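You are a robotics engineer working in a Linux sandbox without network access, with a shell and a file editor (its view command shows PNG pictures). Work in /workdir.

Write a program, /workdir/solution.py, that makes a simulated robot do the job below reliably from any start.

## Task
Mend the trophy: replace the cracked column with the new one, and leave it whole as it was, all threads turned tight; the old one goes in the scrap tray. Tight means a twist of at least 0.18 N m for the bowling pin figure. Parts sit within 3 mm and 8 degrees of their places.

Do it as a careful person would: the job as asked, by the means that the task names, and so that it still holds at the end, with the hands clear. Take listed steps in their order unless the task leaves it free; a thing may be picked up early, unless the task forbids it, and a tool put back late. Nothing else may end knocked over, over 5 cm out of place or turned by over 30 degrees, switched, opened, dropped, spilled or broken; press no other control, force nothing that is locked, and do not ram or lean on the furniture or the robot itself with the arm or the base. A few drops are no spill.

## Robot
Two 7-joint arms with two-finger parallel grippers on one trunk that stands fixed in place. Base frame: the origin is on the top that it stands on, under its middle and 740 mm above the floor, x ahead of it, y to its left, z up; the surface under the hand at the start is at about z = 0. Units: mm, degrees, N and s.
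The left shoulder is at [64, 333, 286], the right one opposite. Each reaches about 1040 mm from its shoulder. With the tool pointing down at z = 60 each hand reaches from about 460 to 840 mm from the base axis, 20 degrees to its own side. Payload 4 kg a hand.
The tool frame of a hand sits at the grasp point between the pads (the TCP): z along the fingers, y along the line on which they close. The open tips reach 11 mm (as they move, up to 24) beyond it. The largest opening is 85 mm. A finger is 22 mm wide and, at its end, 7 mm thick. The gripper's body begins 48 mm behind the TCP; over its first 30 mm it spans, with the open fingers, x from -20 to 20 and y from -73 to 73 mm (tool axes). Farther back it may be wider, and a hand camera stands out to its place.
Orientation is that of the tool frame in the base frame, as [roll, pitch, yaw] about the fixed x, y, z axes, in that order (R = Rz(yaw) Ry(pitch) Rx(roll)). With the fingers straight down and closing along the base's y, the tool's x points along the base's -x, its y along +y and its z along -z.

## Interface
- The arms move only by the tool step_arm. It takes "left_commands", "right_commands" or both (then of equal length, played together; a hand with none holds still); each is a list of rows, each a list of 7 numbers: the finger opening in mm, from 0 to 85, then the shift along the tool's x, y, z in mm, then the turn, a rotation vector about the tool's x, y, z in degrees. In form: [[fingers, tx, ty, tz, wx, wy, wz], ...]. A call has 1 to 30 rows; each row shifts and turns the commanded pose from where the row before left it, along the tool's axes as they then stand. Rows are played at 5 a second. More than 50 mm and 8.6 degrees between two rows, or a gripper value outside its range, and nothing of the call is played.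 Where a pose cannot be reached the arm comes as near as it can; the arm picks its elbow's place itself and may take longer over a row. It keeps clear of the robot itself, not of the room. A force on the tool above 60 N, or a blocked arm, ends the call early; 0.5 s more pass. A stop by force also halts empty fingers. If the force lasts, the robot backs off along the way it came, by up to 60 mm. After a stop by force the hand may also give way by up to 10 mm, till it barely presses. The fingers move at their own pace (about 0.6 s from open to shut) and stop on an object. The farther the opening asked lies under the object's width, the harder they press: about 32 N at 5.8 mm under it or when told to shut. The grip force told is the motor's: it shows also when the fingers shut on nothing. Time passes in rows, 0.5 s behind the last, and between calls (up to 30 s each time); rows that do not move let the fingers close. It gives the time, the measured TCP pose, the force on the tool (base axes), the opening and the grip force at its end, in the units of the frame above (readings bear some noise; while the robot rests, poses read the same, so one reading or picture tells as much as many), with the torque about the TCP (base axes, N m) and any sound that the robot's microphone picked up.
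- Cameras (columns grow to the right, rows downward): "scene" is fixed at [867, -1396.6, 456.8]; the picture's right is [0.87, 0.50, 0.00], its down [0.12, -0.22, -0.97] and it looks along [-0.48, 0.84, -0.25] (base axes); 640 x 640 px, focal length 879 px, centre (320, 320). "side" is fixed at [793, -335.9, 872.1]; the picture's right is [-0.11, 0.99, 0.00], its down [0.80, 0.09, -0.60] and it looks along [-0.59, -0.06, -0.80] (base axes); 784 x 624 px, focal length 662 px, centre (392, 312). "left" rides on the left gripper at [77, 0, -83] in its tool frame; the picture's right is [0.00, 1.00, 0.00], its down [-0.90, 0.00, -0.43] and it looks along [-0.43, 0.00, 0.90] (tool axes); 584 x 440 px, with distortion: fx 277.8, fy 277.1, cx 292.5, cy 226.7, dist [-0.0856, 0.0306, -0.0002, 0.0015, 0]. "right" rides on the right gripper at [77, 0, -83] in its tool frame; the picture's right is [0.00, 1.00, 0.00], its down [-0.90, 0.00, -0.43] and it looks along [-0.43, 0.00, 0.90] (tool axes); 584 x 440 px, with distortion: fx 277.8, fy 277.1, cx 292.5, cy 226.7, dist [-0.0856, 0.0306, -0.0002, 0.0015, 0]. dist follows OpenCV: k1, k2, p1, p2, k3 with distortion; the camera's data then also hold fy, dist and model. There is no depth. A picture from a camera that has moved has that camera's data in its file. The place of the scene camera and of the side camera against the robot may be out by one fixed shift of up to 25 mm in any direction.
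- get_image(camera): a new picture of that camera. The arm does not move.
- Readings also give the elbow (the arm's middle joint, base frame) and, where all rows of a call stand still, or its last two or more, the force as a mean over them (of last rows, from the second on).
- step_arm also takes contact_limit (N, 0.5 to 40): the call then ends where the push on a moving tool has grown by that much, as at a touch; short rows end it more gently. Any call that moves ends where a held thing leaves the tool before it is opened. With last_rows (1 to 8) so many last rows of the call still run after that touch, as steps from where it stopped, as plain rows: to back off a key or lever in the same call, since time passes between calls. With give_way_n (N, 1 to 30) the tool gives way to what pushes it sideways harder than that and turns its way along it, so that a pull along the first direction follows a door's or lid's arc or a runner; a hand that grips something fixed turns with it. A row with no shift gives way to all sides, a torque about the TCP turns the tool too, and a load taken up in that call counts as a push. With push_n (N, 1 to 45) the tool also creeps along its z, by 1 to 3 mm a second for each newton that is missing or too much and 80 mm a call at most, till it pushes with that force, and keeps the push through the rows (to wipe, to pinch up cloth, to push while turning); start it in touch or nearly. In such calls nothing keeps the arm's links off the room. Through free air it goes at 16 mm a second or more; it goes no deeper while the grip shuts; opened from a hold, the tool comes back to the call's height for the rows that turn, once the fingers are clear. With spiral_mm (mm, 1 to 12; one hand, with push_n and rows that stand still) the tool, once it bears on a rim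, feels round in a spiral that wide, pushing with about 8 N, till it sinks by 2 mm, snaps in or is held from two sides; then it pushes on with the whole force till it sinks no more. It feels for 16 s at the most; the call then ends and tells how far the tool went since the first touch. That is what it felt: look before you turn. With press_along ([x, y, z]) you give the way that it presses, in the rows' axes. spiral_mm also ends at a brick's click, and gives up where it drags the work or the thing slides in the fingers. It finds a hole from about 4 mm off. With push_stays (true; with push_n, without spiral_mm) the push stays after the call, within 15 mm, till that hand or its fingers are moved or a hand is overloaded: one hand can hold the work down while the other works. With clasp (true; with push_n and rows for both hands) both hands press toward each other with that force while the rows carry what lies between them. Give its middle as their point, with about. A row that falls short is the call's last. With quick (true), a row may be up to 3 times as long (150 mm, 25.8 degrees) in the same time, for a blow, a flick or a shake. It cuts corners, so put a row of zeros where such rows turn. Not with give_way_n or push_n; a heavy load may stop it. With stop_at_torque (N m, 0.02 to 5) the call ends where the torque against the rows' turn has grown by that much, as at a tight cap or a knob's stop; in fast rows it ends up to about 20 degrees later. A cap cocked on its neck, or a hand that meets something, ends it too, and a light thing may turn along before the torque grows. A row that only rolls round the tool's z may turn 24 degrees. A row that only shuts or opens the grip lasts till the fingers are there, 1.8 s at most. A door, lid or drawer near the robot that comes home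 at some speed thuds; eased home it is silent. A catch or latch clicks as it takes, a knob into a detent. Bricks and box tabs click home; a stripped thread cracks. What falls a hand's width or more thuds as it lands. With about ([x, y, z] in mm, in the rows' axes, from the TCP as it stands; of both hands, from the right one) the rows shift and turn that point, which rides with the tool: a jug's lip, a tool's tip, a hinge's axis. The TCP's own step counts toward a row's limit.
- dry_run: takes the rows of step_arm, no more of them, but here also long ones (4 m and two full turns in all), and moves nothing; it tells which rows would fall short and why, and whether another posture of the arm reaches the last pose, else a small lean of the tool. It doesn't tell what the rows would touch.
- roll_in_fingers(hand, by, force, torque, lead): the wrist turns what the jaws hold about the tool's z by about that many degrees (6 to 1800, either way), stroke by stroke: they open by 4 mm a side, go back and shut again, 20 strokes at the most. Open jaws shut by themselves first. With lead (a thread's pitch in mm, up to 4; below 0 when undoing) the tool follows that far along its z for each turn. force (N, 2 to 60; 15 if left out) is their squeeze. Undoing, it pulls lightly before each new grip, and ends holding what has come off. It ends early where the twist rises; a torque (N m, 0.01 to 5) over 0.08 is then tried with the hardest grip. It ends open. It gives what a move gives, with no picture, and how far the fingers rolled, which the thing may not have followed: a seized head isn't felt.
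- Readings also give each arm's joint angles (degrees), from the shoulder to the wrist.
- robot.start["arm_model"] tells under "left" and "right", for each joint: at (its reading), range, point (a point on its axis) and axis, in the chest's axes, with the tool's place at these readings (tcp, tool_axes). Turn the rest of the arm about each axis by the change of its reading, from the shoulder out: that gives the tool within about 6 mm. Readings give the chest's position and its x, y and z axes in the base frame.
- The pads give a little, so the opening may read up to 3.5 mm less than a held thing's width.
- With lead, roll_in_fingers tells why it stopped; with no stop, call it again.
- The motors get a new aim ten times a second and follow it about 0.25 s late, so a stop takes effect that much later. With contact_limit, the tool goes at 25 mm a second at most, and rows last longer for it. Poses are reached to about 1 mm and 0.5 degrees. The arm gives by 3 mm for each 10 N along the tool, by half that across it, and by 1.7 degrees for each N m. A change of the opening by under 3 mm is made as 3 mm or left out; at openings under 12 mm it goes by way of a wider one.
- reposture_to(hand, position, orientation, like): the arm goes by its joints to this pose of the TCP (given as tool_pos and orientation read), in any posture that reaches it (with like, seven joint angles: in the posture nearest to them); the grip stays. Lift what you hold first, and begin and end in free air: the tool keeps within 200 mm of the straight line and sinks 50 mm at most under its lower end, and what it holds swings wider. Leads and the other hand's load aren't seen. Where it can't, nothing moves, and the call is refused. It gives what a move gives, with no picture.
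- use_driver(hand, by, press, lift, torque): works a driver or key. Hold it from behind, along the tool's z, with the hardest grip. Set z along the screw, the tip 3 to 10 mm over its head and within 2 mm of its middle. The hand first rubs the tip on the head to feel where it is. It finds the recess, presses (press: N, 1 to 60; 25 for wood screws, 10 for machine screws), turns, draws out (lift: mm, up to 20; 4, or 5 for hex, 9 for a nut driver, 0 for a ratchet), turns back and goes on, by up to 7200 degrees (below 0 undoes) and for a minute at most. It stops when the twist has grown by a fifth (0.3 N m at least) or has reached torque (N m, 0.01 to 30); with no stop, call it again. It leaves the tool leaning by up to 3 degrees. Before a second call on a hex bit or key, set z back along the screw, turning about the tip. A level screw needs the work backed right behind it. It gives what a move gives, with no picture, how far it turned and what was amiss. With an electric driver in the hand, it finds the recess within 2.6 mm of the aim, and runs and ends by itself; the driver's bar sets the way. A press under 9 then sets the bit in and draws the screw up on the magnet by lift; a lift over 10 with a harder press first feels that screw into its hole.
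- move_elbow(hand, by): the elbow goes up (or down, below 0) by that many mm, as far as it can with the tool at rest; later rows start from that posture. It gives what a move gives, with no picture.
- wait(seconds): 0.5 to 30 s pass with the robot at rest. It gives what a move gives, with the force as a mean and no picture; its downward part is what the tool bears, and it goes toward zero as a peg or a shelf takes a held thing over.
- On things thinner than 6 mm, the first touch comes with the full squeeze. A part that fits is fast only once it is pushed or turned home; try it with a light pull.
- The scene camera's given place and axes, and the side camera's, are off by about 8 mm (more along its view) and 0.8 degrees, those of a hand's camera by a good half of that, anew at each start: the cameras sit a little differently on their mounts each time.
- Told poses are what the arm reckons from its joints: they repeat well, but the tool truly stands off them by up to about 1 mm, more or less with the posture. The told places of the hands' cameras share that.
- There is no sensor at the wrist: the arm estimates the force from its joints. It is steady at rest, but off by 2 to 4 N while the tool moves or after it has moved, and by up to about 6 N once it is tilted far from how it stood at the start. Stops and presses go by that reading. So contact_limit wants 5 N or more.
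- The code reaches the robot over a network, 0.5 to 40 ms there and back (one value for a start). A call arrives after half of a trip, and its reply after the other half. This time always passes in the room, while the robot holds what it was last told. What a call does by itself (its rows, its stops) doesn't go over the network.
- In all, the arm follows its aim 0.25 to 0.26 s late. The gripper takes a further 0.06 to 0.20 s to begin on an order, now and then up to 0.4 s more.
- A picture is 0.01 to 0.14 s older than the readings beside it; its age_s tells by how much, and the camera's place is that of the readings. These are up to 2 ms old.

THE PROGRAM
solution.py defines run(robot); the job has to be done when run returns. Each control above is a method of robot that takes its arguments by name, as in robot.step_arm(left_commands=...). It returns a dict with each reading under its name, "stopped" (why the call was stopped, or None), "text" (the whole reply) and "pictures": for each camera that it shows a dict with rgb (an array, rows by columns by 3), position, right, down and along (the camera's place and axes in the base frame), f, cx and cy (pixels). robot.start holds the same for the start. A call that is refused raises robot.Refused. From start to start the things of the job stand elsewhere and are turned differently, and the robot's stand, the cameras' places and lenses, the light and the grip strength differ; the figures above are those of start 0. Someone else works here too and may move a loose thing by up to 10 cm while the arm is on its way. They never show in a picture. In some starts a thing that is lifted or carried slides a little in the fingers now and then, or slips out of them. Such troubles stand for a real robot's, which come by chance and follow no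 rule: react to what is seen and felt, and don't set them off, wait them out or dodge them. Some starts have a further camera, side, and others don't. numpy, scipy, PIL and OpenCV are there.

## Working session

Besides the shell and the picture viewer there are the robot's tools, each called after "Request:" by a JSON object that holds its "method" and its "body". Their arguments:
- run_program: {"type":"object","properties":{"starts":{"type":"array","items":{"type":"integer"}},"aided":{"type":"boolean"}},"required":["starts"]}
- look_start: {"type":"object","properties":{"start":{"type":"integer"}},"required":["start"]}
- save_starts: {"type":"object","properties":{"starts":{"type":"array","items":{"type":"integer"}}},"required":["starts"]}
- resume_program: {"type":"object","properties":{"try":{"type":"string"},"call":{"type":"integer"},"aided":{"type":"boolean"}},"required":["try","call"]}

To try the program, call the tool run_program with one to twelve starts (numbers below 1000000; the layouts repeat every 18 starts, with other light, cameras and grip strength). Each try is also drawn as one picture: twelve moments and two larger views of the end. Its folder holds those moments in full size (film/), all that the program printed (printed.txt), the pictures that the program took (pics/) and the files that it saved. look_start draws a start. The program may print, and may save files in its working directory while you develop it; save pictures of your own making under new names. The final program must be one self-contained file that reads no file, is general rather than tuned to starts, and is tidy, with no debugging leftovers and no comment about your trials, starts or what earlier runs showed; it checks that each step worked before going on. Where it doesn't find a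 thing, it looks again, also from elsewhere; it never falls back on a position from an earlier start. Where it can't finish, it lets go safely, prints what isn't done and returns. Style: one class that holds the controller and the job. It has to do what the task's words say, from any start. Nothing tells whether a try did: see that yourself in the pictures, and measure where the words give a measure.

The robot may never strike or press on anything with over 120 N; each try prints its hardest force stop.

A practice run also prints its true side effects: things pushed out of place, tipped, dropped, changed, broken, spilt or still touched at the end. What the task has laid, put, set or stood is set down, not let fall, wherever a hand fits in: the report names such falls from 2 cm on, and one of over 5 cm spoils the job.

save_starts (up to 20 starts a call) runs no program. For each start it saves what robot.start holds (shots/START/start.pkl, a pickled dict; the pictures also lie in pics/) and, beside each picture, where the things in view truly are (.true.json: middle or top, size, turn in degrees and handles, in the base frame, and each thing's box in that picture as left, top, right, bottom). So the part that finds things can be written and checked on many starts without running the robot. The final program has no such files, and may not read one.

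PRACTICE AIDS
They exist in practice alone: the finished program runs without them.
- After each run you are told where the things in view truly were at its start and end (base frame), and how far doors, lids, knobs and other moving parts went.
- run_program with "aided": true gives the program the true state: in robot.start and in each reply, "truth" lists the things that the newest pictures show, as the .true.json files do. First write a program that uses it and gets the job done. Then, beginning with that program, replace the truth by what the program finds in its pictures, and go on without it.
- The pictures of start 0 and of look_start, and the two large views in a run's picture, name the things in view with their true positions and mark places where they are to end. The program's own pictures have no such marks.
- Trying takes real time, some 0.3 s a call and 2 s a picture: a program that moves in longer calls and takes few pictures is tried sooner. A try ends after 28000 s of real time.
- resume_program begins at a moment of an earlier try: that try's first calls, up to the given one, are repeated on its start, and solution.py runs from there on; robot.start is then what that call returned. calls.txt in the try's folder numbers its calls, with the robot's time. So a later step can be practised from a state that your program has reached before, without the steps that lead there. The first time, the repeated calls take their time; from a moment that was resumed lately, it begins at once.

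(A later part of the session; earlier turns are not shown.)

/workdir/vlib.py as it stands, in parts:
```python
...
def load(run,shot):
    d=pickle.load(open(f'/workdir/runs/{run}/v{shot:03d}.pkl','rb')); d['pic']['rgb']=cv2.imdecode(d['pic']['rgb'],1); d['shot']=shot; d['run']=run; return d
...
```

```bash
cd /workdir; grep -n "" runs/025_start91/log.txt | cut -c1-230 | sed -n '130,235p'
```

```text
130:  #107 step_a r n1  t225/452 [161.1  40.4  49.7] st [-14.6   0.1] F [-0.2 -1.9  1.1] Mz 0.21 gap 45.6 0.2 elb 2 
131:  #108 step_a r n4  t226/453 [160.5  40.6 140.3] st [-14.8   0.2] F [ 1.1 -1.  -0.6] Mz -0.19 gap 45.6 0.2 elb 1 
132:  #109 get_im r n0  v024
133:   SEE figure 1.31 err [-0.8  0.3 -0. ] yaw 0.0 tilt 0.0/0
134:PLAN riser aside left 0 spot [ -20. -160.    0.]
135:  #111 step_a r n30  t235/460 [-336.9  -87.4  375.4] st [ 8.2 -1.8] F [ 1.5 -1.7  0.6] Mz -0.01 gap 45.6 0.0 elb 75 
136:  #112 step_a r n2  t236/461 [-391.   -70.4  397.8] st [-0.4 -0.3] F [ 2.5 -0.8 -0.2] Mz -0.02 gap 45.6 0.1 elb 67 
137:  #114 step_a l n12  t239/463 [ 197.8 -241.   330.9] st [109.8  -0. ] F [ 1.7  0.2 -1.2] Mz -0.17 gap 85.1 0.0 elb 52 
138:  #115 get_im l n0  v025
139:  #117 step_a l n15  t242/465 [ 198.9 -240.8  330. ] st [0. 0.] F [-1.2 -2.  -1.8] Mz -0.02 gap 85.1 0.1 elb 89 
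140:  #118 get_im l n0  v026
141:  #120 step_a l n15  t246/467 [ 197.8 -241.2  330. ] st [-110.1   -0.1] F [ 0.  -0.6 -1.9] Mz -0.16 gap 85.1 0.1 elb 124 
142:  #121 move_e l n0 by=59.08598856998947 t248/469 [ 198.1 -241.   330.1] st [-109.9   -0.1] F [-0.8 -0.5 -2.5] Mz -0.19 gap 85.1 0.0 elb 39 
143:  #122 get_im l n0  v027
144:   SEE base 0.78 err [2.3 5.1 0. ] yaw -2.7 tilt 0.0/0
145:   SEE base 0.78 err [ 3.7 -2.7  0. ] yaw -2.3 tilt 0.0/0
146:   SEE base 0.74 err [-3.6 -1.7  0. ] yaw -3.1 tilt 0.0/0
147:  #124 step_a l n4  t280/626 [ 199.2 -240.7  200. ] st [-110.1   -0.2] F [ 1.6 -2.   1.6] Mz -0.09 gap 85.1 0.0 elb 53 
148:  #125 get_im l n0  v028
149:  #127 step_a l n16  t283/629 [ 199.  -240.5  199.6] st [-0.  -0.2] F [-0.1  0.4 -1.2] Mz 0.06 gap 85.1 0.0 elb 9 
150:  #128 get_im l n0  v029
151:  #130 step_a l n15  t287/632 [ 198.6 -240.1  199.8] st [110.1  -0.4] F [ 1.1 -0.3 -1.1] Mz -0.13 gap 85.1 0.1 elb 73 
152:  #131 get_im l n0  v030
153:   SEE base 1.07 err [0.5 0.6 0. ] yaw 0.3 tilt 0.0/0
154:   SEE base 1.09 err [0.2 0.6 0. ] yaw 0.5 tilt 0.0/0
155:   SEE base 1.09 err [0.4 0.5 0. ] yaw 0.4 tilt 0.0/0
156:   MOUNT left [ 1.   2.2 12.5  0.1  0.2  0.2] err [0.5 0.5 0. ] yaw 0.3 tilt 0.0/0
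157:  #132 step_a l n1  t318/727 [ 198.8 -240.1  199.9] st [109.9  -0.4] F [ 1.  -0.2 -1. ] Mz -0.12 gap 58.3 0.1 elb 73 
158:  #134 step_a l n15  t322/730 [ 198.3 -240.2  226. ] st [2.7 0. ] F [ 0.1 -0.9 -1.3] Mz -0.14 gap 58.3 0.1 elb 12 
159:  #135 get_im l n0  v031
160:   SEE base 1.05 err [0.7 0.8 0. ] yaw 0.4 tilt 0.0/0
161:   tier err [0.7 0.8 0. ] yaw 0.5 tilt 0.0/0
162:  #136 step_a l n3 contact_limit=8 t325/734 [ 198.7 -240.4  158. ] st [2.7 0. ] F [ 0.5 -0.2 -1.8] Mz -0.02 gap 58.3 0.1 elb 11 
163:  #137 get_im l n0  v032
164:   SEE base 1.03 err [0.8 0.8 0. ] yaw 0.3 tilt 0.0/0
165:   tier err [ 0.8  0.8 -0. ] yaw 0.3 tilt 0.0/0
166:  #138 step_a l n1  t328/739 [ 198.7 -240.7  158.9] st [2.7 0. ] F [ 0.5 -0.6 -1.5] Mz -0.04 gap 38.4 26.0 elb 11 
167:  #139 step_a l n6 contact_limit=10 t329/742 [ 198.7 -240.2  166.6] st [2.7 0. ] F [ 2.  -0.6 -2. ] Mz -0.12 gap 38.4 25.1 elb 12 
168:  #140 step_a l n3 contact_limit=12 t332/747 [ 199.1 -239.8  227. ] st [2.7 0. ] F [ 0.  -0.9 -4. ] Mz -0.1 gap 38.4 25.8 elb 14 
169:  #141 dry_ru l n25  left hand would fall short: row 25 (row 25: the arm would meet the other arm; short by 11.0 mm and 3.0 degrees; no clear posture reaches the last pose from here; it does with the tool turned by [-4.0, -14.
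170:  #142 dry_ru l n14  left hand would fall short: row 14 (row 14: the arm would meet the other arm; short by 12.0 mm and 1.0 degrees; no clear posture reaches the last pose from here; it does with the tool turned by [-4.0, -14.
171:  #143 dry_ru l n21  left hand would fall short: row 19, 20, 21 (row 19: the arm would meet the other arm; short by 6.0 mm and 1.0 degrees; no clear posture reaches the last pose from here; it does with the tool turned by [-4.
172:  #144 dry_ru l n20  left hand would fall short: row 20 (row 20: the arm would meet the robot's body; short by 7.0 mm and 1.0 degrees; no clear posture reaches the last pose from here; it does with the tool turned by [-4.0, -1
173:  #145 dry_ru l n16  left hand would fall short: row 16 (row 16: the arm would meet the other arm; short by 14.0 mm and 4.0 degrees; no clear posture reaches the last pose from here; it does with the tool turned by [-4.0, -14.
174:  #146 dry_ru l n14  left hand would fall short: row 14 (row 14: the arm would meet the robot's body; short by 6.0 mm and 1.0 degrees; no clear posture reaches the last pose from here; it does with the tool turned by [-4.0, -1
175:Trying again: the left hand finds no free way.
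176:  #147 step_a l n3 contact_limit=10 t336/753 [ 198.6 -240.1  286.7] st [2.7 0.1] F [ 1.3 -1.4 -3.1] Mz -0.23 gap 38.4 25.9 elb 11 
177:PLAN riser aside left 0 spot [ 100. -120.    0.]
178:  #149 step_a l n7  t338/756 [ 136.1 -163.1  176. ] st [-10.2  -0.1] F [-0.5 -2.2 -0.6] Mz -0.06 gap 44.8 0.1 elb 1 {'heard': 'thud'}
179:  #150 step_a l n5  t340/757 [ 136.8 -163.2  176.1] st [-10.2  -0.1] F [ 0.6 -1.9 -0.8] Mz -0.03 gap 44.8 0.1 elb 3 
180:DROP riser from [ 137. -163.  150.]
181:  #151 get_im s n0  v033
182:  #152 step_a l n1  t341/759 [ 136.8 -163.2  176.1] st [-10.2  -0.1] F [ 0.8 -1.9 -0.7] Mz -0.03 gap 58.0 0.1 elb 3 
183:Trying again: the riser has slipped out of the left hand.
184:  #153 step_a l n5 contact_limit=10 t346/763 [ 136.5 -162.9  296.5] st [-10.1  -0.1] F [ 0.4  0.5 -0.6] Mz -0.1 gap 58.0 0.2 elb 1 
185:  #155 step_a r n8  t349/766 [-124.  -145.3  399.6] st [0.3 0. ] F [-0.7  0.3  0.2] Mz -0.11 gap 45.6 0.1 elb 7 
186:  #157 step_a l n14  t352/768 [ 136.5 -162.7  329.8] st [-109.8   -0.1] F [-0.3 -2.3 -1.5] Mz -0.06 gap 58.0 0.1 elb 42 
187:  #158 get_im l n0  v034
188:  #160 step_a l n15  t356/772 [ 135.9 -162.8  330.3] st [0.1 0.2] F [ 1.  -0.1 -1.1] Mz -0.15 gap 58.0 0.1 elb 1 
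189:  #161 get_im l n0  v035
190:  #163 step_a l n15  t360/776 [ 136.3 -162.8  330. ] st [110.1  -0.1] F [ 0.5 -0.8 -1. ] Mz -0.17 gap 58.0 0.0 elb 50 
191:  #164 get_im l n0  v036
192:   SEE riser 1.37 err [ 0.5 -0.3 -1. ] yaw -0.0 tilt 180.0/176
193:  #166 step_a l n5  t364/784 [ 65.1 -19.5 280.6] st [109.8   0. ] F [ 0.6 -0.8 -0.8] Mz -0.06 gap 58.0 0.1 elb 15 
194:  #167 get_im l n0  v037
195:  #169 step_a l n15  t368/787 [ 65.8 -20.5 280.7] st [-0.2  0.1] F [-0.4 -0.6  0.2] Mz -0.03 gap 58.0 0.0 elb 6 
196:  #170 get_im l n0  v038
197:   SEE riser 1.17 unseen
198:  true riser [65.0, -20.0, 15.0] 176 found aside unseen
199:PLAN tier aside left 0 spot [  40. -160.    0.]
200:  #171 step_a l n1  t371/793 [ 65.7 -20.5 280.6] st [-0.   0.1] F [-0.4 -0.5  0.2] Mz -0.03 gap 73.9 0.2 elb 6 
201:  #173 step_a l n8  t373/795 [ 200.8 -240.1  224.6] st [17.6  0.1] F [ 0.5 -1.2 -0.4] Mz -0.06 gap 73.9 0.0 elb 47 
202:  #174 get_im l n0  v039
203:   SEE base 0.92 unseen
204:   tier unseen
205:  #175 step_a l n4 contact_limit=8 t378/799 [ 199.2 -239.7  140.4] st [17.8  0.1] F [ 0.9 -0.9  0.4] Mz -0.06 gap 73.9 0.0 elb 49 
206:  #176 get_im l n0  v040
207:   SEE base 1.04 unseen
208:   tier unseen
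209:  #177 step_a l n1  t380/804 [ 199.2 -240.   141.1] st [17.8 -0.1] F [-0.1 -0.5  0.5] Mz -0.07 gap 56.0 25.7 elb 49 
210:  #178 step_a l n6 contact_limit=10 t382/807 [ 199.7 -239.5  149.4] st [17.7 -0.1] F [-0.4  1.3 -2.9] Mz -0.16 gap 56.0 26.1 elb 47 
211:  #179 step_a l n4 contact_limit=12 t385/811 [ 199.7 -239.8  224.5] st [17.7 -0.1] F [ 0.3 -1.6 -2.9] Mz -0.15 gap 56.0 26.0 elb 46 
212:  #181 step_a l n6  t387/813 [ 136.6 -175.2  238.2] st [12.3 -7.5] F [-0.4 -1.8  0.1] Mz -0.08 gap 61.6 0.0 elb 37 {'heard': 'thud, thud'}
213:  #182 step_a l n5  t389/814 [ 137.  -175.5  238.2] st [12.3 -7.5] F [-0.3 -1.8  0.3] Mz -0.09 gap 61.6 0.1 elb 38 
214:DROP tier from [ 136. -173.  215.]
215:  #183 get_im s n0  v041
216:  #184 step_a l n1  t390/815 [ 137.  -175.5  238.2] st [12.3 -7.5] F [-0.4 -1.9  0.2] Mz -0.1 gap 74.9 0.1 elb 38 
217:Trying again: the tier has slipped out of the left hand.
218:  #185 step_a l n3 contact_limit=10 t391/816 [ 137.3 -175.   260.1] st [12.3 -7.5] F [ 1.6  0.1 -1.9] Mz -0.2 gap 74.9 0.0 elb 36 {'left hand out of reach, approached as far as the arm can': 'row 2 (row 2: the arm would meet t
219:  #187 step_a l n14  t394/819 [ 136.3 -172.   329.3] st [110.   -0.2] F [-0.4 -0.8 -0.3] Mz -0.17 gap 74.9 0.0 elb 81 
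220:  #188 get_im l n0  v042
221:  #190 step_a l n15  t398/822 [ 135.9 -172.3  329.7] st [-0.2  0. ] F [ 1.   0.4 -2.4] Mz -0.13 gap 74.9 0.1 elb 30 
222:  #191 get_im l n0  v043
223:  #192 dry_ru l n15  left hand would fall short: row 3, 4, 5, 6, 7, 8, 9, 10, 11, 12, 13, 14, 15 (row 3: the arm would meet the other arm; short by 0.0 mm and 8.0 degrees; another posture of the arm reaches the last pose)
224:  #193 dry_ru l n15  left hand would fall short: row 3, 4, 5, 6, 7, 8, 9, 10, 11, 12, 13, 14, 15 (row 3: the arm would meet the other arm; short by 0.0 mm and 8.0 degrees; another posture of the arm reaches the last pose)
225:  #194 dry_ru l n15  left hand would fall short: row 3, 4, 5, 6, 7, 8, 9, 10, 11, 12, 13, 14, 15 (row 3: the arm would meet the other arm; short by 0.0 mm and 8.0 degrees; another posture of the arm reaches the last pose)
226:  #195 dry_ru l n15  left hand would fall short: row 3, 4, 5, 6, 7, 8, 9, 10, 11, 12, 13, 14, 15 (row 3: the arm would meet the other arm; short by 0.0 mm and 8.0 degrees; another posture of the arm reaches the last pose)
227:  #196 dry_ru l n15  left hand would fall short: row 3, 4, 5, 6, 7, 8, 9, 10, 11, 12, 13, 14, 15 (row 3: the arm would meet the other arm; short by 0.0 mm and 8.0 degrees; another posture of the arm reaches the last pose)
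228:  #197 dry_ru l n15  left hand would fall short: row 3, 4, 5, 6, 7, 8, 9, 10, 11, 12, 13, 14, 15 (row 3: the arm would meet the other arm; short by 0.0 mm and 8.0 degrees; another posture of the arm reaches the last pose)
229:  true tier [95.0, 90.0, 8.0] 0 LOST aside err [  41.3 -263.6  215.1] yaw -31.0 tilt 7.5/0
230:Trying again: the left hand finds no free way.
231:  #198 dry_ru l n15  left hand would fall short: row 3, 4, 5, 6, 7, 8, 9, 10, 11, 12, 13, 14, 15 (row 3: the arm would meet the other arm; short by 0.0 mm and 8.0 degrees; another posture of the arm reaches the last pose)
232:  #199 dry_ru l n15  left hand would fall short: row 3, 4, 5, 6, 7, 8, 9, 10, 11, 12, 13, 14, 15 (row 3: the arm would meet the other arm; short by 0.0 mm and 8.0 degrees; another posture of the arm reaches the last pose)
233:  #200 dry_ru l n15  left hand would fall short: row 3, 4, 5, 6, 7, 8, 9, 10, 11, 12, 13, 14, 15 (row 3: the arm would meet the other arm; short by 0.0 mm and 8.0 degrees; another posture of the arm reaches the last pose)
234:  #201 dry_ru l n15  left hand would fall short: row 3, 4, 5, 6, 7, 8, 9, 10, 11, 12, 13, 14, 15 (row 3: the arm would meet the other arm; short by 0.0 mm and 8.0 degrees; another posture of the arm reaches the last pose)
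235:  #202 dry_ru l n15  left hand would fall short: row 3, 4, 5, 6, 7, 8, 9, 10, 11, 12, 13, 14, 15 (row 3: the arm would meet the other arm; short by 0.0 mm and 8.0 degrees; another posture of the arm reaches the last pose)
```

```bash
cd /workdir; cat parts/60_perception.py; ls dev; cat dev/drop2.py; cat build.py
```

```text
    # ------------------------------------------------------------------------------- perception

    def view(self, hand):
        picture = self.call("get_image", camera=hand)["pictures"][hand]
        pose = np.eye(4)
        pose[:3] = np.c_[picture["right"], picture["down"], picture["along"], picture["position"]]
        lens = (picture["f"], picture.get("fy", picture["f"]), picture["cx"], picture["cy"], *picture.get("dist", [0] * 5))
        rgb = picture["rgb"].astype(np.float32)
        fingers = carried(self.tool(hand), hand_balls(self.sense(hand, "finger_gap"))[len(HAND_BODY):])
        robot = np.vstack([self.fixtures, fingers, self.balls_now(self.other(hand))])
        return View(pose @ self.mount.get(hand, np.eye(4)), lens, rgb, tints_of(rgb), robot)

    def group(self, name):
        """A thing and what rides on it."""
        return [name] + self.stack * (name == "base")

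    def solids(self, name):
        own = np.linalg.inv(self.things[name])
        return [solid for part in self.group(name) for solid in moved(SOLIDS[part], own @ self.things[part])]

    def screens(self, name):
        """The solids that may hide some of a thing."""
        poses = {**self.standing(), **{part: self.tool(hand) @ pose for hand, (part, pose) in self.load.items()}}
        return [solid for other, pose in poses.items() if other not in self.group(name) + ["tray", "leaflet"]
                for solid in moved(SOLIDS[other], pose)]

    def record(self, name, pose):
        """Note where a thing is; of the turns that look alike, the one nearest to its last."""
        alike = pose @ symmetries(name)
        change = alike[dot(alike[:, :3, 0], self.things[name][:3, 0]).argmax()] @ np.linalg.inv(self.things[name])
        for part in self.group(name):
            self.things[part] = change @ self.things[part]
        self.lost.discard(name)

    def room_at(self, name, poses, skip=()):
        """How far the middle of a thing at some poses is from the other things."""
        return self.room(carried(poses @ BLOCKS[name][0][0], np.zeros((1, 4))), [*self.group(name), "tray", *skip])

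    def weigh(self, name, views, start):
        """Fit a thing to each view from a first guess, keeping it on its level."""
        ground, screens = frame(start[:3, 3]), self.screens(name)
        solids = moved(self.solids(name), np.linalg.inv(ground) @ start)
        edges, fits, colours = edges_of(solids), [], []
        for view in views:
            near = varied(ground, [0, -10, 10] if len(views) > 1 and not self.mount else [0], [0])
            near = near[contrast([view], edges, near, 7).argmax()]
            fits.append(fit_edges([view], solids, near, (5, 5, 3 if len(views) > 1 else 1, 0, 0, 5), screens))
            colours.append(contrast([view], edges, fits[-1].pose[None], 4)[0])
        colour = np.average(colours, 0, [fit.sought + 1e-3 for fit in fits])
        mean = np.average([step_between(ground, fit.pose) for fit in fits], 0, [fit.found + 1e-3 for fit in fits])
        pose = ground @ nudge(mean * [1, 1, 0, 1, 1, 1]) @ np.linalg.inv(ground) @ start
        vacant = name not in PARTS or self.room_at(name, pose, ["base", "leaflet"]) > 0
        return Match((support(*fits) + colour) * (colour > 0.05) * vacant, pose)

    def match(self, name, views, guesses):
        """The best of some guesses, or a better pose close by."""
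        best = finest(self.weigh(name, views, guess) for guess in guesses)
        turn = 7 * (name in PERIODS or lean(best.pose) > 45)
        near = varied(best.pose, [-8, 0, 8], np.unique(turn * np.arange(-6, 7)))
        near = [best.pose] + best_poses(views, self.solids(name), near, 8, turn)
        return finest([best] + [self.weigh(name, views, guess) for guess in near])

    def accept(self, name, match):
        if match.merit > FOUND:
            self.record(name, match.pose)
        return match.merit > FOUND

    def guesses(self, name, views, rest=0, radius=np.inf):
        """The likeliest poses of a thing that rests at some lean within a radius of its last place."""
        step, turn = (40, 12) if name == "leaflet" else (20 if name in ("tray", "base") and radius > 200 else 10, 18)
        period = 360 if rest % 180 else PERIODS.get(name, 0)
        points = self.table.points
        points = points[~(points % step).any(1) & (length((points - self.things[name][:3, 3])[:, :2]) < radius)]
        points = points + TRAY_FLOOR * UP * (name in PARTS) * self.in_tray(points)[:, None]
        poses = (frame(points[:, None], np.arange(0, max(period, 1), turn)) @ resting(name, rest)).reshape(-1, 4, 4)
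        return best_poses(views, self.solids(name), poses[self.room_at(name, poses) > 5], step, turn * (period > 0))

    def search_near(self, name, views):
        """Seek a thing where it should be, and then as far as someone may have moved it."""
        expected = self.things[name]
        best = self.match(name, views, [expected])
        if best.merit < SURE:
            rest = min(RESTS.get(name, [0]), key=lambda rest: abs(rest - lean(expected)))
            best = finest([best, self.match(name, views, self.guesses(name, views, rest, 130))])
        return self.accept(name, best)

    def search_all(self, name, views, radius):
        """Seek a thing that may have fallen: standing, lying or back on the rod.

        The columns look alike, so one that has not fallen is first sought where it was.
        """
        if name.endswith("column") and name not in self.unseated:
            unmoved = self.weigh(name, views, self.things[name])
            if unmoved.merit > SURE:
                return unmoved
        guesses = [guess for rest in RESTS.get(name, [0]) for guess in self.guesses(name, views, rest, radius)]
        if name in PARTS and SEATS[name] == RING_TOP + sum(PARTS[part][1] for part in self.stack):
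            guesses += list(self.seat(name) @ frame(yaw=np.arange(0, PERIODS.get(name, 1), 10)))
        return self.match(name, views, guesses)

    def look(self, hand, name):
        """Find a thing anew in the hand's picture, and note as lost whatever has left its place."""
        view = self.view(hand)
        name = "base" if name in self.stack else name
        if not self.search_near(name, [view]):
            self.lost.add(name)
        elif name == "base" and "tier" in self.stack:
            fit = fit_edges([view], SOLIDS["tier"], self.things["tier"], (1, 1, 1, 0, 0, 2), self.screens("tier"))
            if support(fit) > 0.4:
                self.things["tier"] = frame(self.seat("tier")[:3, 3], heading(fit.pose[:3, 0]))
        for other, pose in self.standing().items():
            axis = apply(pose, np.outer([0.5, 1, 1.5], BLOCKS[other][0][0][:3, 3]))
            if other not in self.stack + ["leaflet"] and tint_at(view, axis, GREEN).min() > 0.8:
                self.lost.add(other)

    def look_at_load(self, hand):
        """Measure how the load has slid and tipped in the fingers."""
        name, held = self.load[hand]
        view, screens, tool = self.view(hand), self.screens(name), self.tool(hand)
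        fit = max((fit_edges([view], moved(SOLIDS[name], held), shifted(tool, slid * UP), (3, 1, 4, 2, 3, 1), screens)
                   for slid in range(4, -21, -4)), key=support)
        if support(fit) > 0.3:
            self.load[hand] = (name, np.linalg.inv(tool) @ fit.pose @ held)

    def look_round(self, hand, position, spins):
        """Pictures from a position, or the nearest in reach, with the camera turned several ways as far as there is room."""
        state = self.states_of(hand, frame(position, roll=180))
        wrist_rise = state[2] + WRIST_TO_TCP - self.shoulder[hand][2]
        state[1] = np.clip(state[1], 200, np.sqrt((UPPER_ARM + FOREARM - 20) ** 2 - wrist_rise ** 2))
        poses = self.poses_of(hand, [[*state[:3], spin, 0] for spin in sorted(spins, reverse=bool(self.state(hand)[3] > 0))])
        if self.wall is not None:
            self.make_way(hand, poses)
        views = []
        for pose in poses[self.slack(hand, poses, load=self.load.get(hand), margin=15) > 3]:
            self.travel(hand, pose)
            views.append(self.view(hand))
        return views

    def post(self, hand, height=470):
        """A position high up and close to the mast, where no wall can be."""
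        return [260, 0.42 * self.shoulder[hand][1], height]

    def map_table(self, views):
        """Find the green top, and which of it is bare."""
        axis = np.arange(-1400, 1401, 10)
        points = grid(axis, axis, [0])
        green = np.any([tint_at(view, points, GREEN) > 0.5 for view in views], 0).reshape(len(axis), -1)
        green = cv2.morphologyEx(green.astype(np.uint8), cv2.MORPH_OPEN, np.ones((5, 5), np.uint8))
        if not green.any():
            raise RuntimeError("the table is not to be seen")
        labels = cv2.connectedComponents(green)[1]
        green = (labels == np.bincount(labels[labels > 0]).argmax()).astype(np.uint8)
        top = cv2.fillConvexPoly(0 * green, cv2.convexHull(cv2.findNonZero(green)), 1)
        from_edge, from_things = (10 * cv2.distanceTransform(mask, cv2.DIST_L2, 5)[top > 0] for mask in (top, green))
        self.table = Table(points[top.ravel() > 0], from_edge, from_things)

    def find_wall(self):
        """The wall runs along that long edge of the table to which the leaflet has its back."""
        corners = cv2.boxPoints(cv2.minAreaRect(self.table.points[:, :2].astype(np.float32)))
        along = max(corners[1:3] - corners[:2], key=length)
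        normal = direction(heading(along) + 90)
        normal *= -np.sign(normal @ self.things["leaflet"][:3, 1])
        self.wall = (normal, (self.table.points @ normal).min() - 5)

    def survey(self):
        """Draw both hands back to their posts, and from there find the table and all that is on it."""
        for hand in sorted(HANDS, key=lambda hand: abs(self.tool(hand)[1, 3])):
            state = self.states_of(hand, frame(self.post(hand), roll=180))
            self.travel(hand, self.poses_of(hand, [*state[:3], np.clip(self.state(hand)[3], -120, 120), 0]))
            self.untwist(hand)
        for height, spins in ((470, (-120, 0, 120)), (550, (-120, -60, 0, 60, 120))):
            views = [view for hand in HANDS for view in self.look_round(hand, self.post(hand, height), spins)]
            self.map_table(views)
            for name in ("tray", "base", "leaflet", "new column"):
                if name in self.lost:
                    self.accept(name, self.match(name, views, self.guesses(name, views)))
            if not self.lost:
                break
        if "leaflet" in self.lost:
            raise RuntimeError("the leaflet, which tells where the wall is, is not to be seen")
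        self.find_wall()

    def calibrate(self, hand):
        """Find how a hand's camera sits on its mount, from pictures of the trophy taken all round, far and near."""
        views, mount = [], np.eye(4)
        for height, doubt in ((330, 4), (235 if "figure" in self.stack else 200, 3)):
            views += self.look_round(hand, self.things["base"][:3, 3] + height * UP, (-110, 0, 110))
            seen = [view._replace(pose=view.pose @ mount) for view in views]
            if not seen:
                continue
            places = [self.things["base"][:3, 3] for view in seen[:3] if self.search_near("base", [view])]
            if not places:
                self.lost.add("base")
                raise Setback("the base is not where it was")
            start = frame(np.mean(places, 0), heading(self.things["base"][:3, 0]))
            fit = fit_edges(seen, self.solids("base"), start, (5, 5, 0, 0, 0, 3), self.screens("base"), 11,
                            (doubt, doubt, 1.3 * doubt, 0.5, 0.5, 0.5))
            if support(fit) < 0.45:
                raise Setback(f"the pictures of the {hand} camera do not agree")
            self.record("base", fit.pose)
            mount = mount @ fit.mount
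        self.mount[hand] = mount

    def find_lost(self, name):
        """Look for what has left its place: from over that place, from higher up, and then from both posts."""
        first, second = self.working, self.other(self.working)
        place = self.things[name][:3, 3] * [1, 1, 0]
        best = finest([])
        for hand, position, radius in ((first, place + (400 if name == "base" else 330) * UP, 250), (first, place + 470 * UP, 500),
                                       (first, self.post(first), np.inf), (second, self.post(second), np.inf)):
            if best.merit < SURE and (views := self.look_round(hand, position, (-110, 0, 110))):
                best = finest([best, self.search_all(name, views, radius)])
        if not self.accept(name, best):
            raise RuntimeError(f"the {name} is nowhere to be seen")
        if name in PARTS and length((best.pose - self.seat(name))[:3, 3]) < 10:
            self.things[name][:3, 3] = self.seat(name)[:3, 3]
            self.stack.append(name)
        elif name in self.unseated and length((best.pose[:3, 3] - place)[:2]) > 80:
            self.look_closer(name)

    def look_closer(self, name):
        """See from right above how a fallen part rests."""
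        place = self.things[name][:3, 3] * [1, 1, 0]
        hand = min(HANDS, key=lambda hand: abs(length(self.shoulder[hand] - place) - 550))
        if views := self.look_round(hand, place + 280 * UP, (-110, 0, 110)):
            self.accept(name, self.search_all(name, views, 50))
common.py
drop.py
drop2.py
drop3.py
exp21.py
exp_insert.py
exp_spiral.py
exp_torque.py
survey.py
truth.py
truthlib.py
watch.py
watchlib.py
#include watchlib
class Drop(Watch):
    WHO = {'tier': 3, 'riser': 3}

    def setup(self):
        self.rng = np.random.default_rng(int(abs(self.robot.start['pictures']['scene']['position'][0] * 10)))
        self.left, self.rows_left = dict(self.WHO), None
        return self

    def lift(self, hand, name, *a):
        self.rows_left = None
        chance = 0.75 if name in self.stack or self.target(name) != 'aside' else 0
        if self.left.get(name) and name not in self.unseated and self.rng.random() < chance:
            self.rows_left = int(self.rng.integers(8, 26))
        return super().lift(hand, name, *a)

    def play(self, hand, rows, **limits):
        if hand in self.load and self.rows_left is not None and 'push_n' not in limits:
            if self.rows_left < len(rows):
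                left, self.rows_left = self.rows_left, None
                name, held = self.load[hand]
                self.left[name] -= 1
                rows = [list(r) for r in rows[:min(left + 3, 30)]]
                for r in rows[left:]: r[0] = PARTS[name][0] + 5
                stopped = self.call('step_arm', **{f'{hand}_commands': rows}, **limits)['stopped']
                self.call('step_arm', **{f'{hand}_commands': [[PARTS[name][0] + 6, 0, 0, 0, 0, 0, 0]] * 5})
                self.aim[hand] = self.tool(hand)
                print('DROP', name, 'from', (self.tool(hand) @ held)[:3, 3].round(), flush=True)
                self.raw.pop(name, None)
                self.call('get_image', camera='scene')
                self.note_slip(hand)
            self.rows_left -= len(rows)
        return super().play(hand, rows, **limits)

    def advance(self):
        if self.stack == WHOLE[:3] and not self.unseated and not self.lost: return False
        return super().advance()

    def left_to_do(self):
        return []

    def find_lost(self, name):
        try: super().find_lost(name)
        finally:
            t = self.raw.get(name); print('  true', name, t and t['centre'], t and t['tilt'], 'found' if name not in self.lost else 'LOST', self.where(name), self.error(name, self.things[name]), flush=True)

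def run(robot):
    Drop(robot).setup().finish()
import sys, glob, re
name = sys.argv[1]
src = ''.join(open(f).read() for f in sorted(glob.glob('/workdir/parts/*.py')))
if name != 'final':
    tail = re.sub(r'#include (\w+)', lambda m: open(f'/workdir/dev/{m[1]}.py').read(), open(f'/workdir/dev/{name}.py').read())
    src += '\n\n' + open('/workdir/dev/common.py').read() + '\n\n' + tail
open('/workdir/solution.py', 'w').write(src)
compile(src, 'solution.py', 'exec')
print(name, len(src.splitlines()), 'lines')
```

```bash
cd /workdir; grep -n "joint 1" runs/025_start99/log.txt | cut -c1-330 | head; grep -n "PLAN\|DROP\|Trying" runs/025_start99/log.txt | head -30; python3 - <<'E'
import pickle,glob
for f in sorted(glob.glob('shots/*/start.pkl'))[:2]:
    s=pickle.load(open(f,'rb'))
    for h in ('left','right'):
        m=s['arm_model'][h]; print(f,h,m['range'],m['axis'][0], m['at'])
E
grep -h "fall short" runs/02[2345]_*/log.txt runs/02[2345]_*/printed.txt 2>/dev/null | sed 's/.*(row [0-9]*: //; s/;.*//' | sort | uniq -c
```

```text
192:  #165 dry_ru l n21  left hand would fall short: row 18, 19, 20, 21 (row 18: joint 1 at its end (1 is at the shoulder); short by 4.0 mm and 1.0 degrees; another posture of the arm reaches the last pose)
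193:  #166 dry_ru l n21  left hand would fall short: row 18, 19, 20, 21 (row 18: joint 1 at its end (1 is at the shoulder); short by 4.0 mm and 1.0 degrees; another posture of the arm reaches the last pose)
194:  #167 dry_ru l n21  left hand would fall short: row 18, 19, 20, 21 (row 18: joint 1 at its end (1 is at the shoulder); short by 4.0 mm and 1.0 degrees; another posture of the arm reaches the last pose)
195:  #168 dry_ru l n21  left hand would fall short: row 18, 19, 20, 21 (row 18: joint 1 at its end (1 is at the shoulder); short by 4.0 mm and 1.0 degrees; another posture of the arm reaches the last pose)
196:  #169 dry_ru l n21  left hand would fall short: row 18, 19, 20, 21 (row 18: joint 1 at its end (1 is at the shoulder); short by 4.0 mm and 1.0 degrees; another posture of the arm reaches the last pose)
197:  #170 dry_ru l n21  left hand would fall short: row 18, 19, 20, 21 (row 18: joint 1 at its end (1 is at the shoulder); short by 4.0 mm and 1.0 degrees; another posture of the arm reaches the last pose)
124:PLAN figure aside left 0 spot [280. -20.   0.]
136:PLAN riser aside left -10 spot [160. 580.   0.]
153:DROP riser from [214. 234. 202.]
156:Trying again: the riser has slipped out of the left hand.
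177:PLAN tier aside left -20 spot [140. 520.   0.]
198:Trying again: the left hand finds no free way.
200:PLAN tier aside left -20 spot [140. 520.   0.]
211:PLAN cracked column tray left -30 tray [ 119.7 -140.7    4. ]
238:PLAN new column rod left -30 rod [123.4 191.7  42. ]
244:Trying again: the new column has been moved.
246:PLAN new column rod left -30 rod [123.4 191.7  42. ]
276:PLAN tier rod left -20 rod [123.3 191.1 117. ]
290:DROP tier from [133. 194. 237.]
293:Trying again: the tier has slipped out of the left hand.
312:PLAN tier rod right 0 rod [123.3 191.1 117. ]
361:PLAN riser rod right -29 spot [206.  389.6  24.9]
366:Trying again: the riser has been moved.
368:PLAN riser rod right -50 spot [207.  387.9  20. ]
398:PLAN riser rod right -50 spot [147.  527.9  20. ]
412:DROP riser from [275. 285. 241.]
415:Trying again: the riser has slipped out of the right hand.
425:PLAN riser rod right -39 spot [186.   50.4  24.9]
455:PLAN riser rod right -30 spot [ 352.1 -193.    20. ]
471:DROP riser from [ 345. -162.  108.]
474:Trying again: the riser has slipped out of the right hand.
494:PLAN riser rod left -10 rod [124.5 191.3 133. ]
shots/0/start.pkl left [[-175.0, 175.0], [-126.0, 126.0], [-175.0, 175.0], [2.0, 145.0], [-175.0, 175.0], [-117.0, 117.0], [-175.0, 175.0]] [0.0, 0.0, -1.0] [50.39, 27.25, -3.06, 56.19, 1.38, 96.59, 127.1]
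shots/0/start.pkl right [[-175.0, 175.0], [-126.0, 126.0], [-175.0, 175.0], [2.0, 145.0], [-175.0, 175.0], [-117.0, 117.0], [-175.0, 175.0]] [0.0, 0.0, 1.0] [5.23, 7.88, 36.4, 86.86, -4.67, 86.79, -148.73]
shots/1/start.pkl left [[-175.0, 175.0], [-126.0, 126.0], [-175.0, 175.0], [2.0, 145.0], [-175.0, 175.0], [-117.0, 117.0], [-175.0, 175.0]] [0.0, 0.0, -1.0] [40.13, 31.39, -1.23, 48.01, 0.62, 100.55, 138.91]
shots/1/start.pkl right [[-175.0, 175.0], [-126.0, 126.0], [-175.0, 175.0], [2.0, 145.0], [-175.0, 175.0], [-117.0, 117.0], [-175.0, 175.0]] [0.0, 0.0, 1.0] [-1.9, 6.9, 27.3, 97.94, -3.25, 76.02, -150.2]
      6 joint 1 at its end (1 is at the shoulder)
     47 the arm would meet the other arm
      2 the arm would meet the robot's body
```

```bash
cd /workdir; sed -n '177,210p' runs/025_start99/log.txt | cut -c1-200
```

```text
PLAN tier aside left -20 spot [140. 520.   0.]
  #154 step_a r n12  t300/546 [ 243.9 -146.8  400. ] st [0.2 0.2] F [ 1.4 -0.5  0.7] Mz 0.04 gap 85.3 0.0 elb 4 
  #155 step_a l n1  t301/547 [406.2 529.7 398.7] st [-0.   0.2] F [-0.1 -0.7 -0.1] Mz 0.03 gap 74.9 0.0 elb 90 
  #157 step_a l n18  t305/549 [124.3 186.6 226.1] st [-13.3 -19.9] F [ 1.  -1.5  1. ] Mz 0.0 gap 74.9 0.0 elb 24 
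  #158 get_im l n0  v034
   SEE base 1.04 unseen
   tier unseen
  #159 step_a l n4 contact_limit=8 t310/554 [123.7 186.7 142.9] st [-12.9 -19.9] F [ 0.3 -0.6  1.8] Mz -0.09 gap 74.9 0.1 elb 56 
  #160 get_im l n0  v035
   SEE base 1.00 unseen
   tier unseen
  #161 step_a l n1  t311/558 [124.8 186.6 142.9] st [-12.7 -19.9] F [-1.1 -1.6  0.8] Mz -0.07 gap 74.9 0.1 elb 56 
  #162 step_a l n1  t313/560 [124.5 186.7 142.1] st [-12.7 -19.9] F [-0.7 -1.6  0.7] Mz 0.08 gap 55.9 34.7 elb 57 
  #163 step_a l n5 contact_limit=10 t314/561 [124.6 186.7 150.4] st [-12.8 -19.8] F [ 0.4 -1.  -3.2] Mz -0.06 gap 55.9 34.9 elb 54 
  #164 step_a l n4 contact_limit=12 t318/565 [124.7 186.7 226.9] st [-12.8 -19.8] F [ 0.  -0.1 -2.8] Mz -0.06 gap 55.9 35.0 elb 24 
  #165 dry_ru l n21  left hand would fall short: row 18, 19, 20, 21 (row 18: joint 1 at its end (1 is at the shoulder); short by 4.0 mm and 1.0 degrees; another posture of the arm reaches the last pos
  #166 dry_ru l n21  left hand would fall short: row 18, 19, 20, 21 (row 18: joint 1 at its end (1 is at the shoulder); short by 4.0 mm and 1.0 degrees; another posture of the arm reaches the last pos
  #167 dry_ru l n21  left hand would fall short: row 18, 19, 20, 21 (row 18: joint 1 at its end (1 is at the shoulder); short by 4.0 mm and 1.0 degrees; another posture of the arm reaches the last pos
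  #168 dry_ru l n21  left hand would fall short: row 18, 19, 20, 21 (row 18: joint 1 at its end (1 is at the shoulder); short by 4.0 mm and 1.0 degrees; another posture of the arm reaches the last pos
  #169 dry_ru l n21  left hand would fall short: row 18, 19, 20, 21 (row 18: joint 1 at its end (1 is at the shoulder); short by 4.0 mm and 1.0 degrees; another posture of the arm reaches the last pos
  #170 dry_ru l n21  left hand would fall short: row 18, 19, 20, 21 (row 18: joint 1 at its end (1 is at the shoulder); short by 4.0 mm and 1.0 degrees; another posture of the arm reaches the last pos
Trying again: the left hand finds no free way.
  #171 step_a l n3 contact_limit=10 t321/571 [124.6 186.3 286.9] st [-12.7 -19.9] F [ 0.6 -1.9 -3.4] Mz -0.06 gap 55.9 35.2 elb 4 
PLAN tier aside left -20 spot [140. 520.   0.]
  #173 step_a l n19  t328/579 [141.5 524.4  90.6] st [ -7.2 -20. ] F [ 1.8 -1.3 -2. ] Mz -0.2 gap 55.9 34.9 elb 71 
  #174 get_im l n0  v036
   LOAD tier [-0.7  1.3 -0.1 -0.1  0.6 -0. ] unseen
  #175 step_a l n1  t329/581 [141.9 525.2  91.2] st [ -7.3 -20. ] F [ 0.3 -1.7 -2.2] Mz -0.06 gap 55.9 34.5 elb 69 
  #176 step_a l n3 contact_limit=8 t332/584 [142.  524.8  29.4] st [ -7.3 -20.1] F [ 2.1  0.3 -2.2] Mz 0.03 gap 55.9 34.5 elb 72 
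  #177 step_a l n14 contact_limit=6 t334/586 [141.9 525.2  25.4] st [ -7.3 -20. ] F [ 1.3 -1.   1.2] Mz -0.17 gap 55.9 35.0 elb 71 {'stopped': "stopped in row 7 (left hand): the force on the tool chan
  #178 step_a l n1  t335/587 [141.9 525.2  25.4] st [ -7.3 -19.9] F [ 1.4 -0.5  1. ] Mz -0.16 gap 74.9 0.1 elb 71 
  #179 step_a l n3  t336/588 [142.2 524.9  91.2] st [ -7.3 -19.8] F [ 0.5 -0.8 -1.9] Mz -0.07 gap 74.9 0.1 elb 69 
  #180 get_im l n0  v037
   SEE tier 1.62 unseen
```

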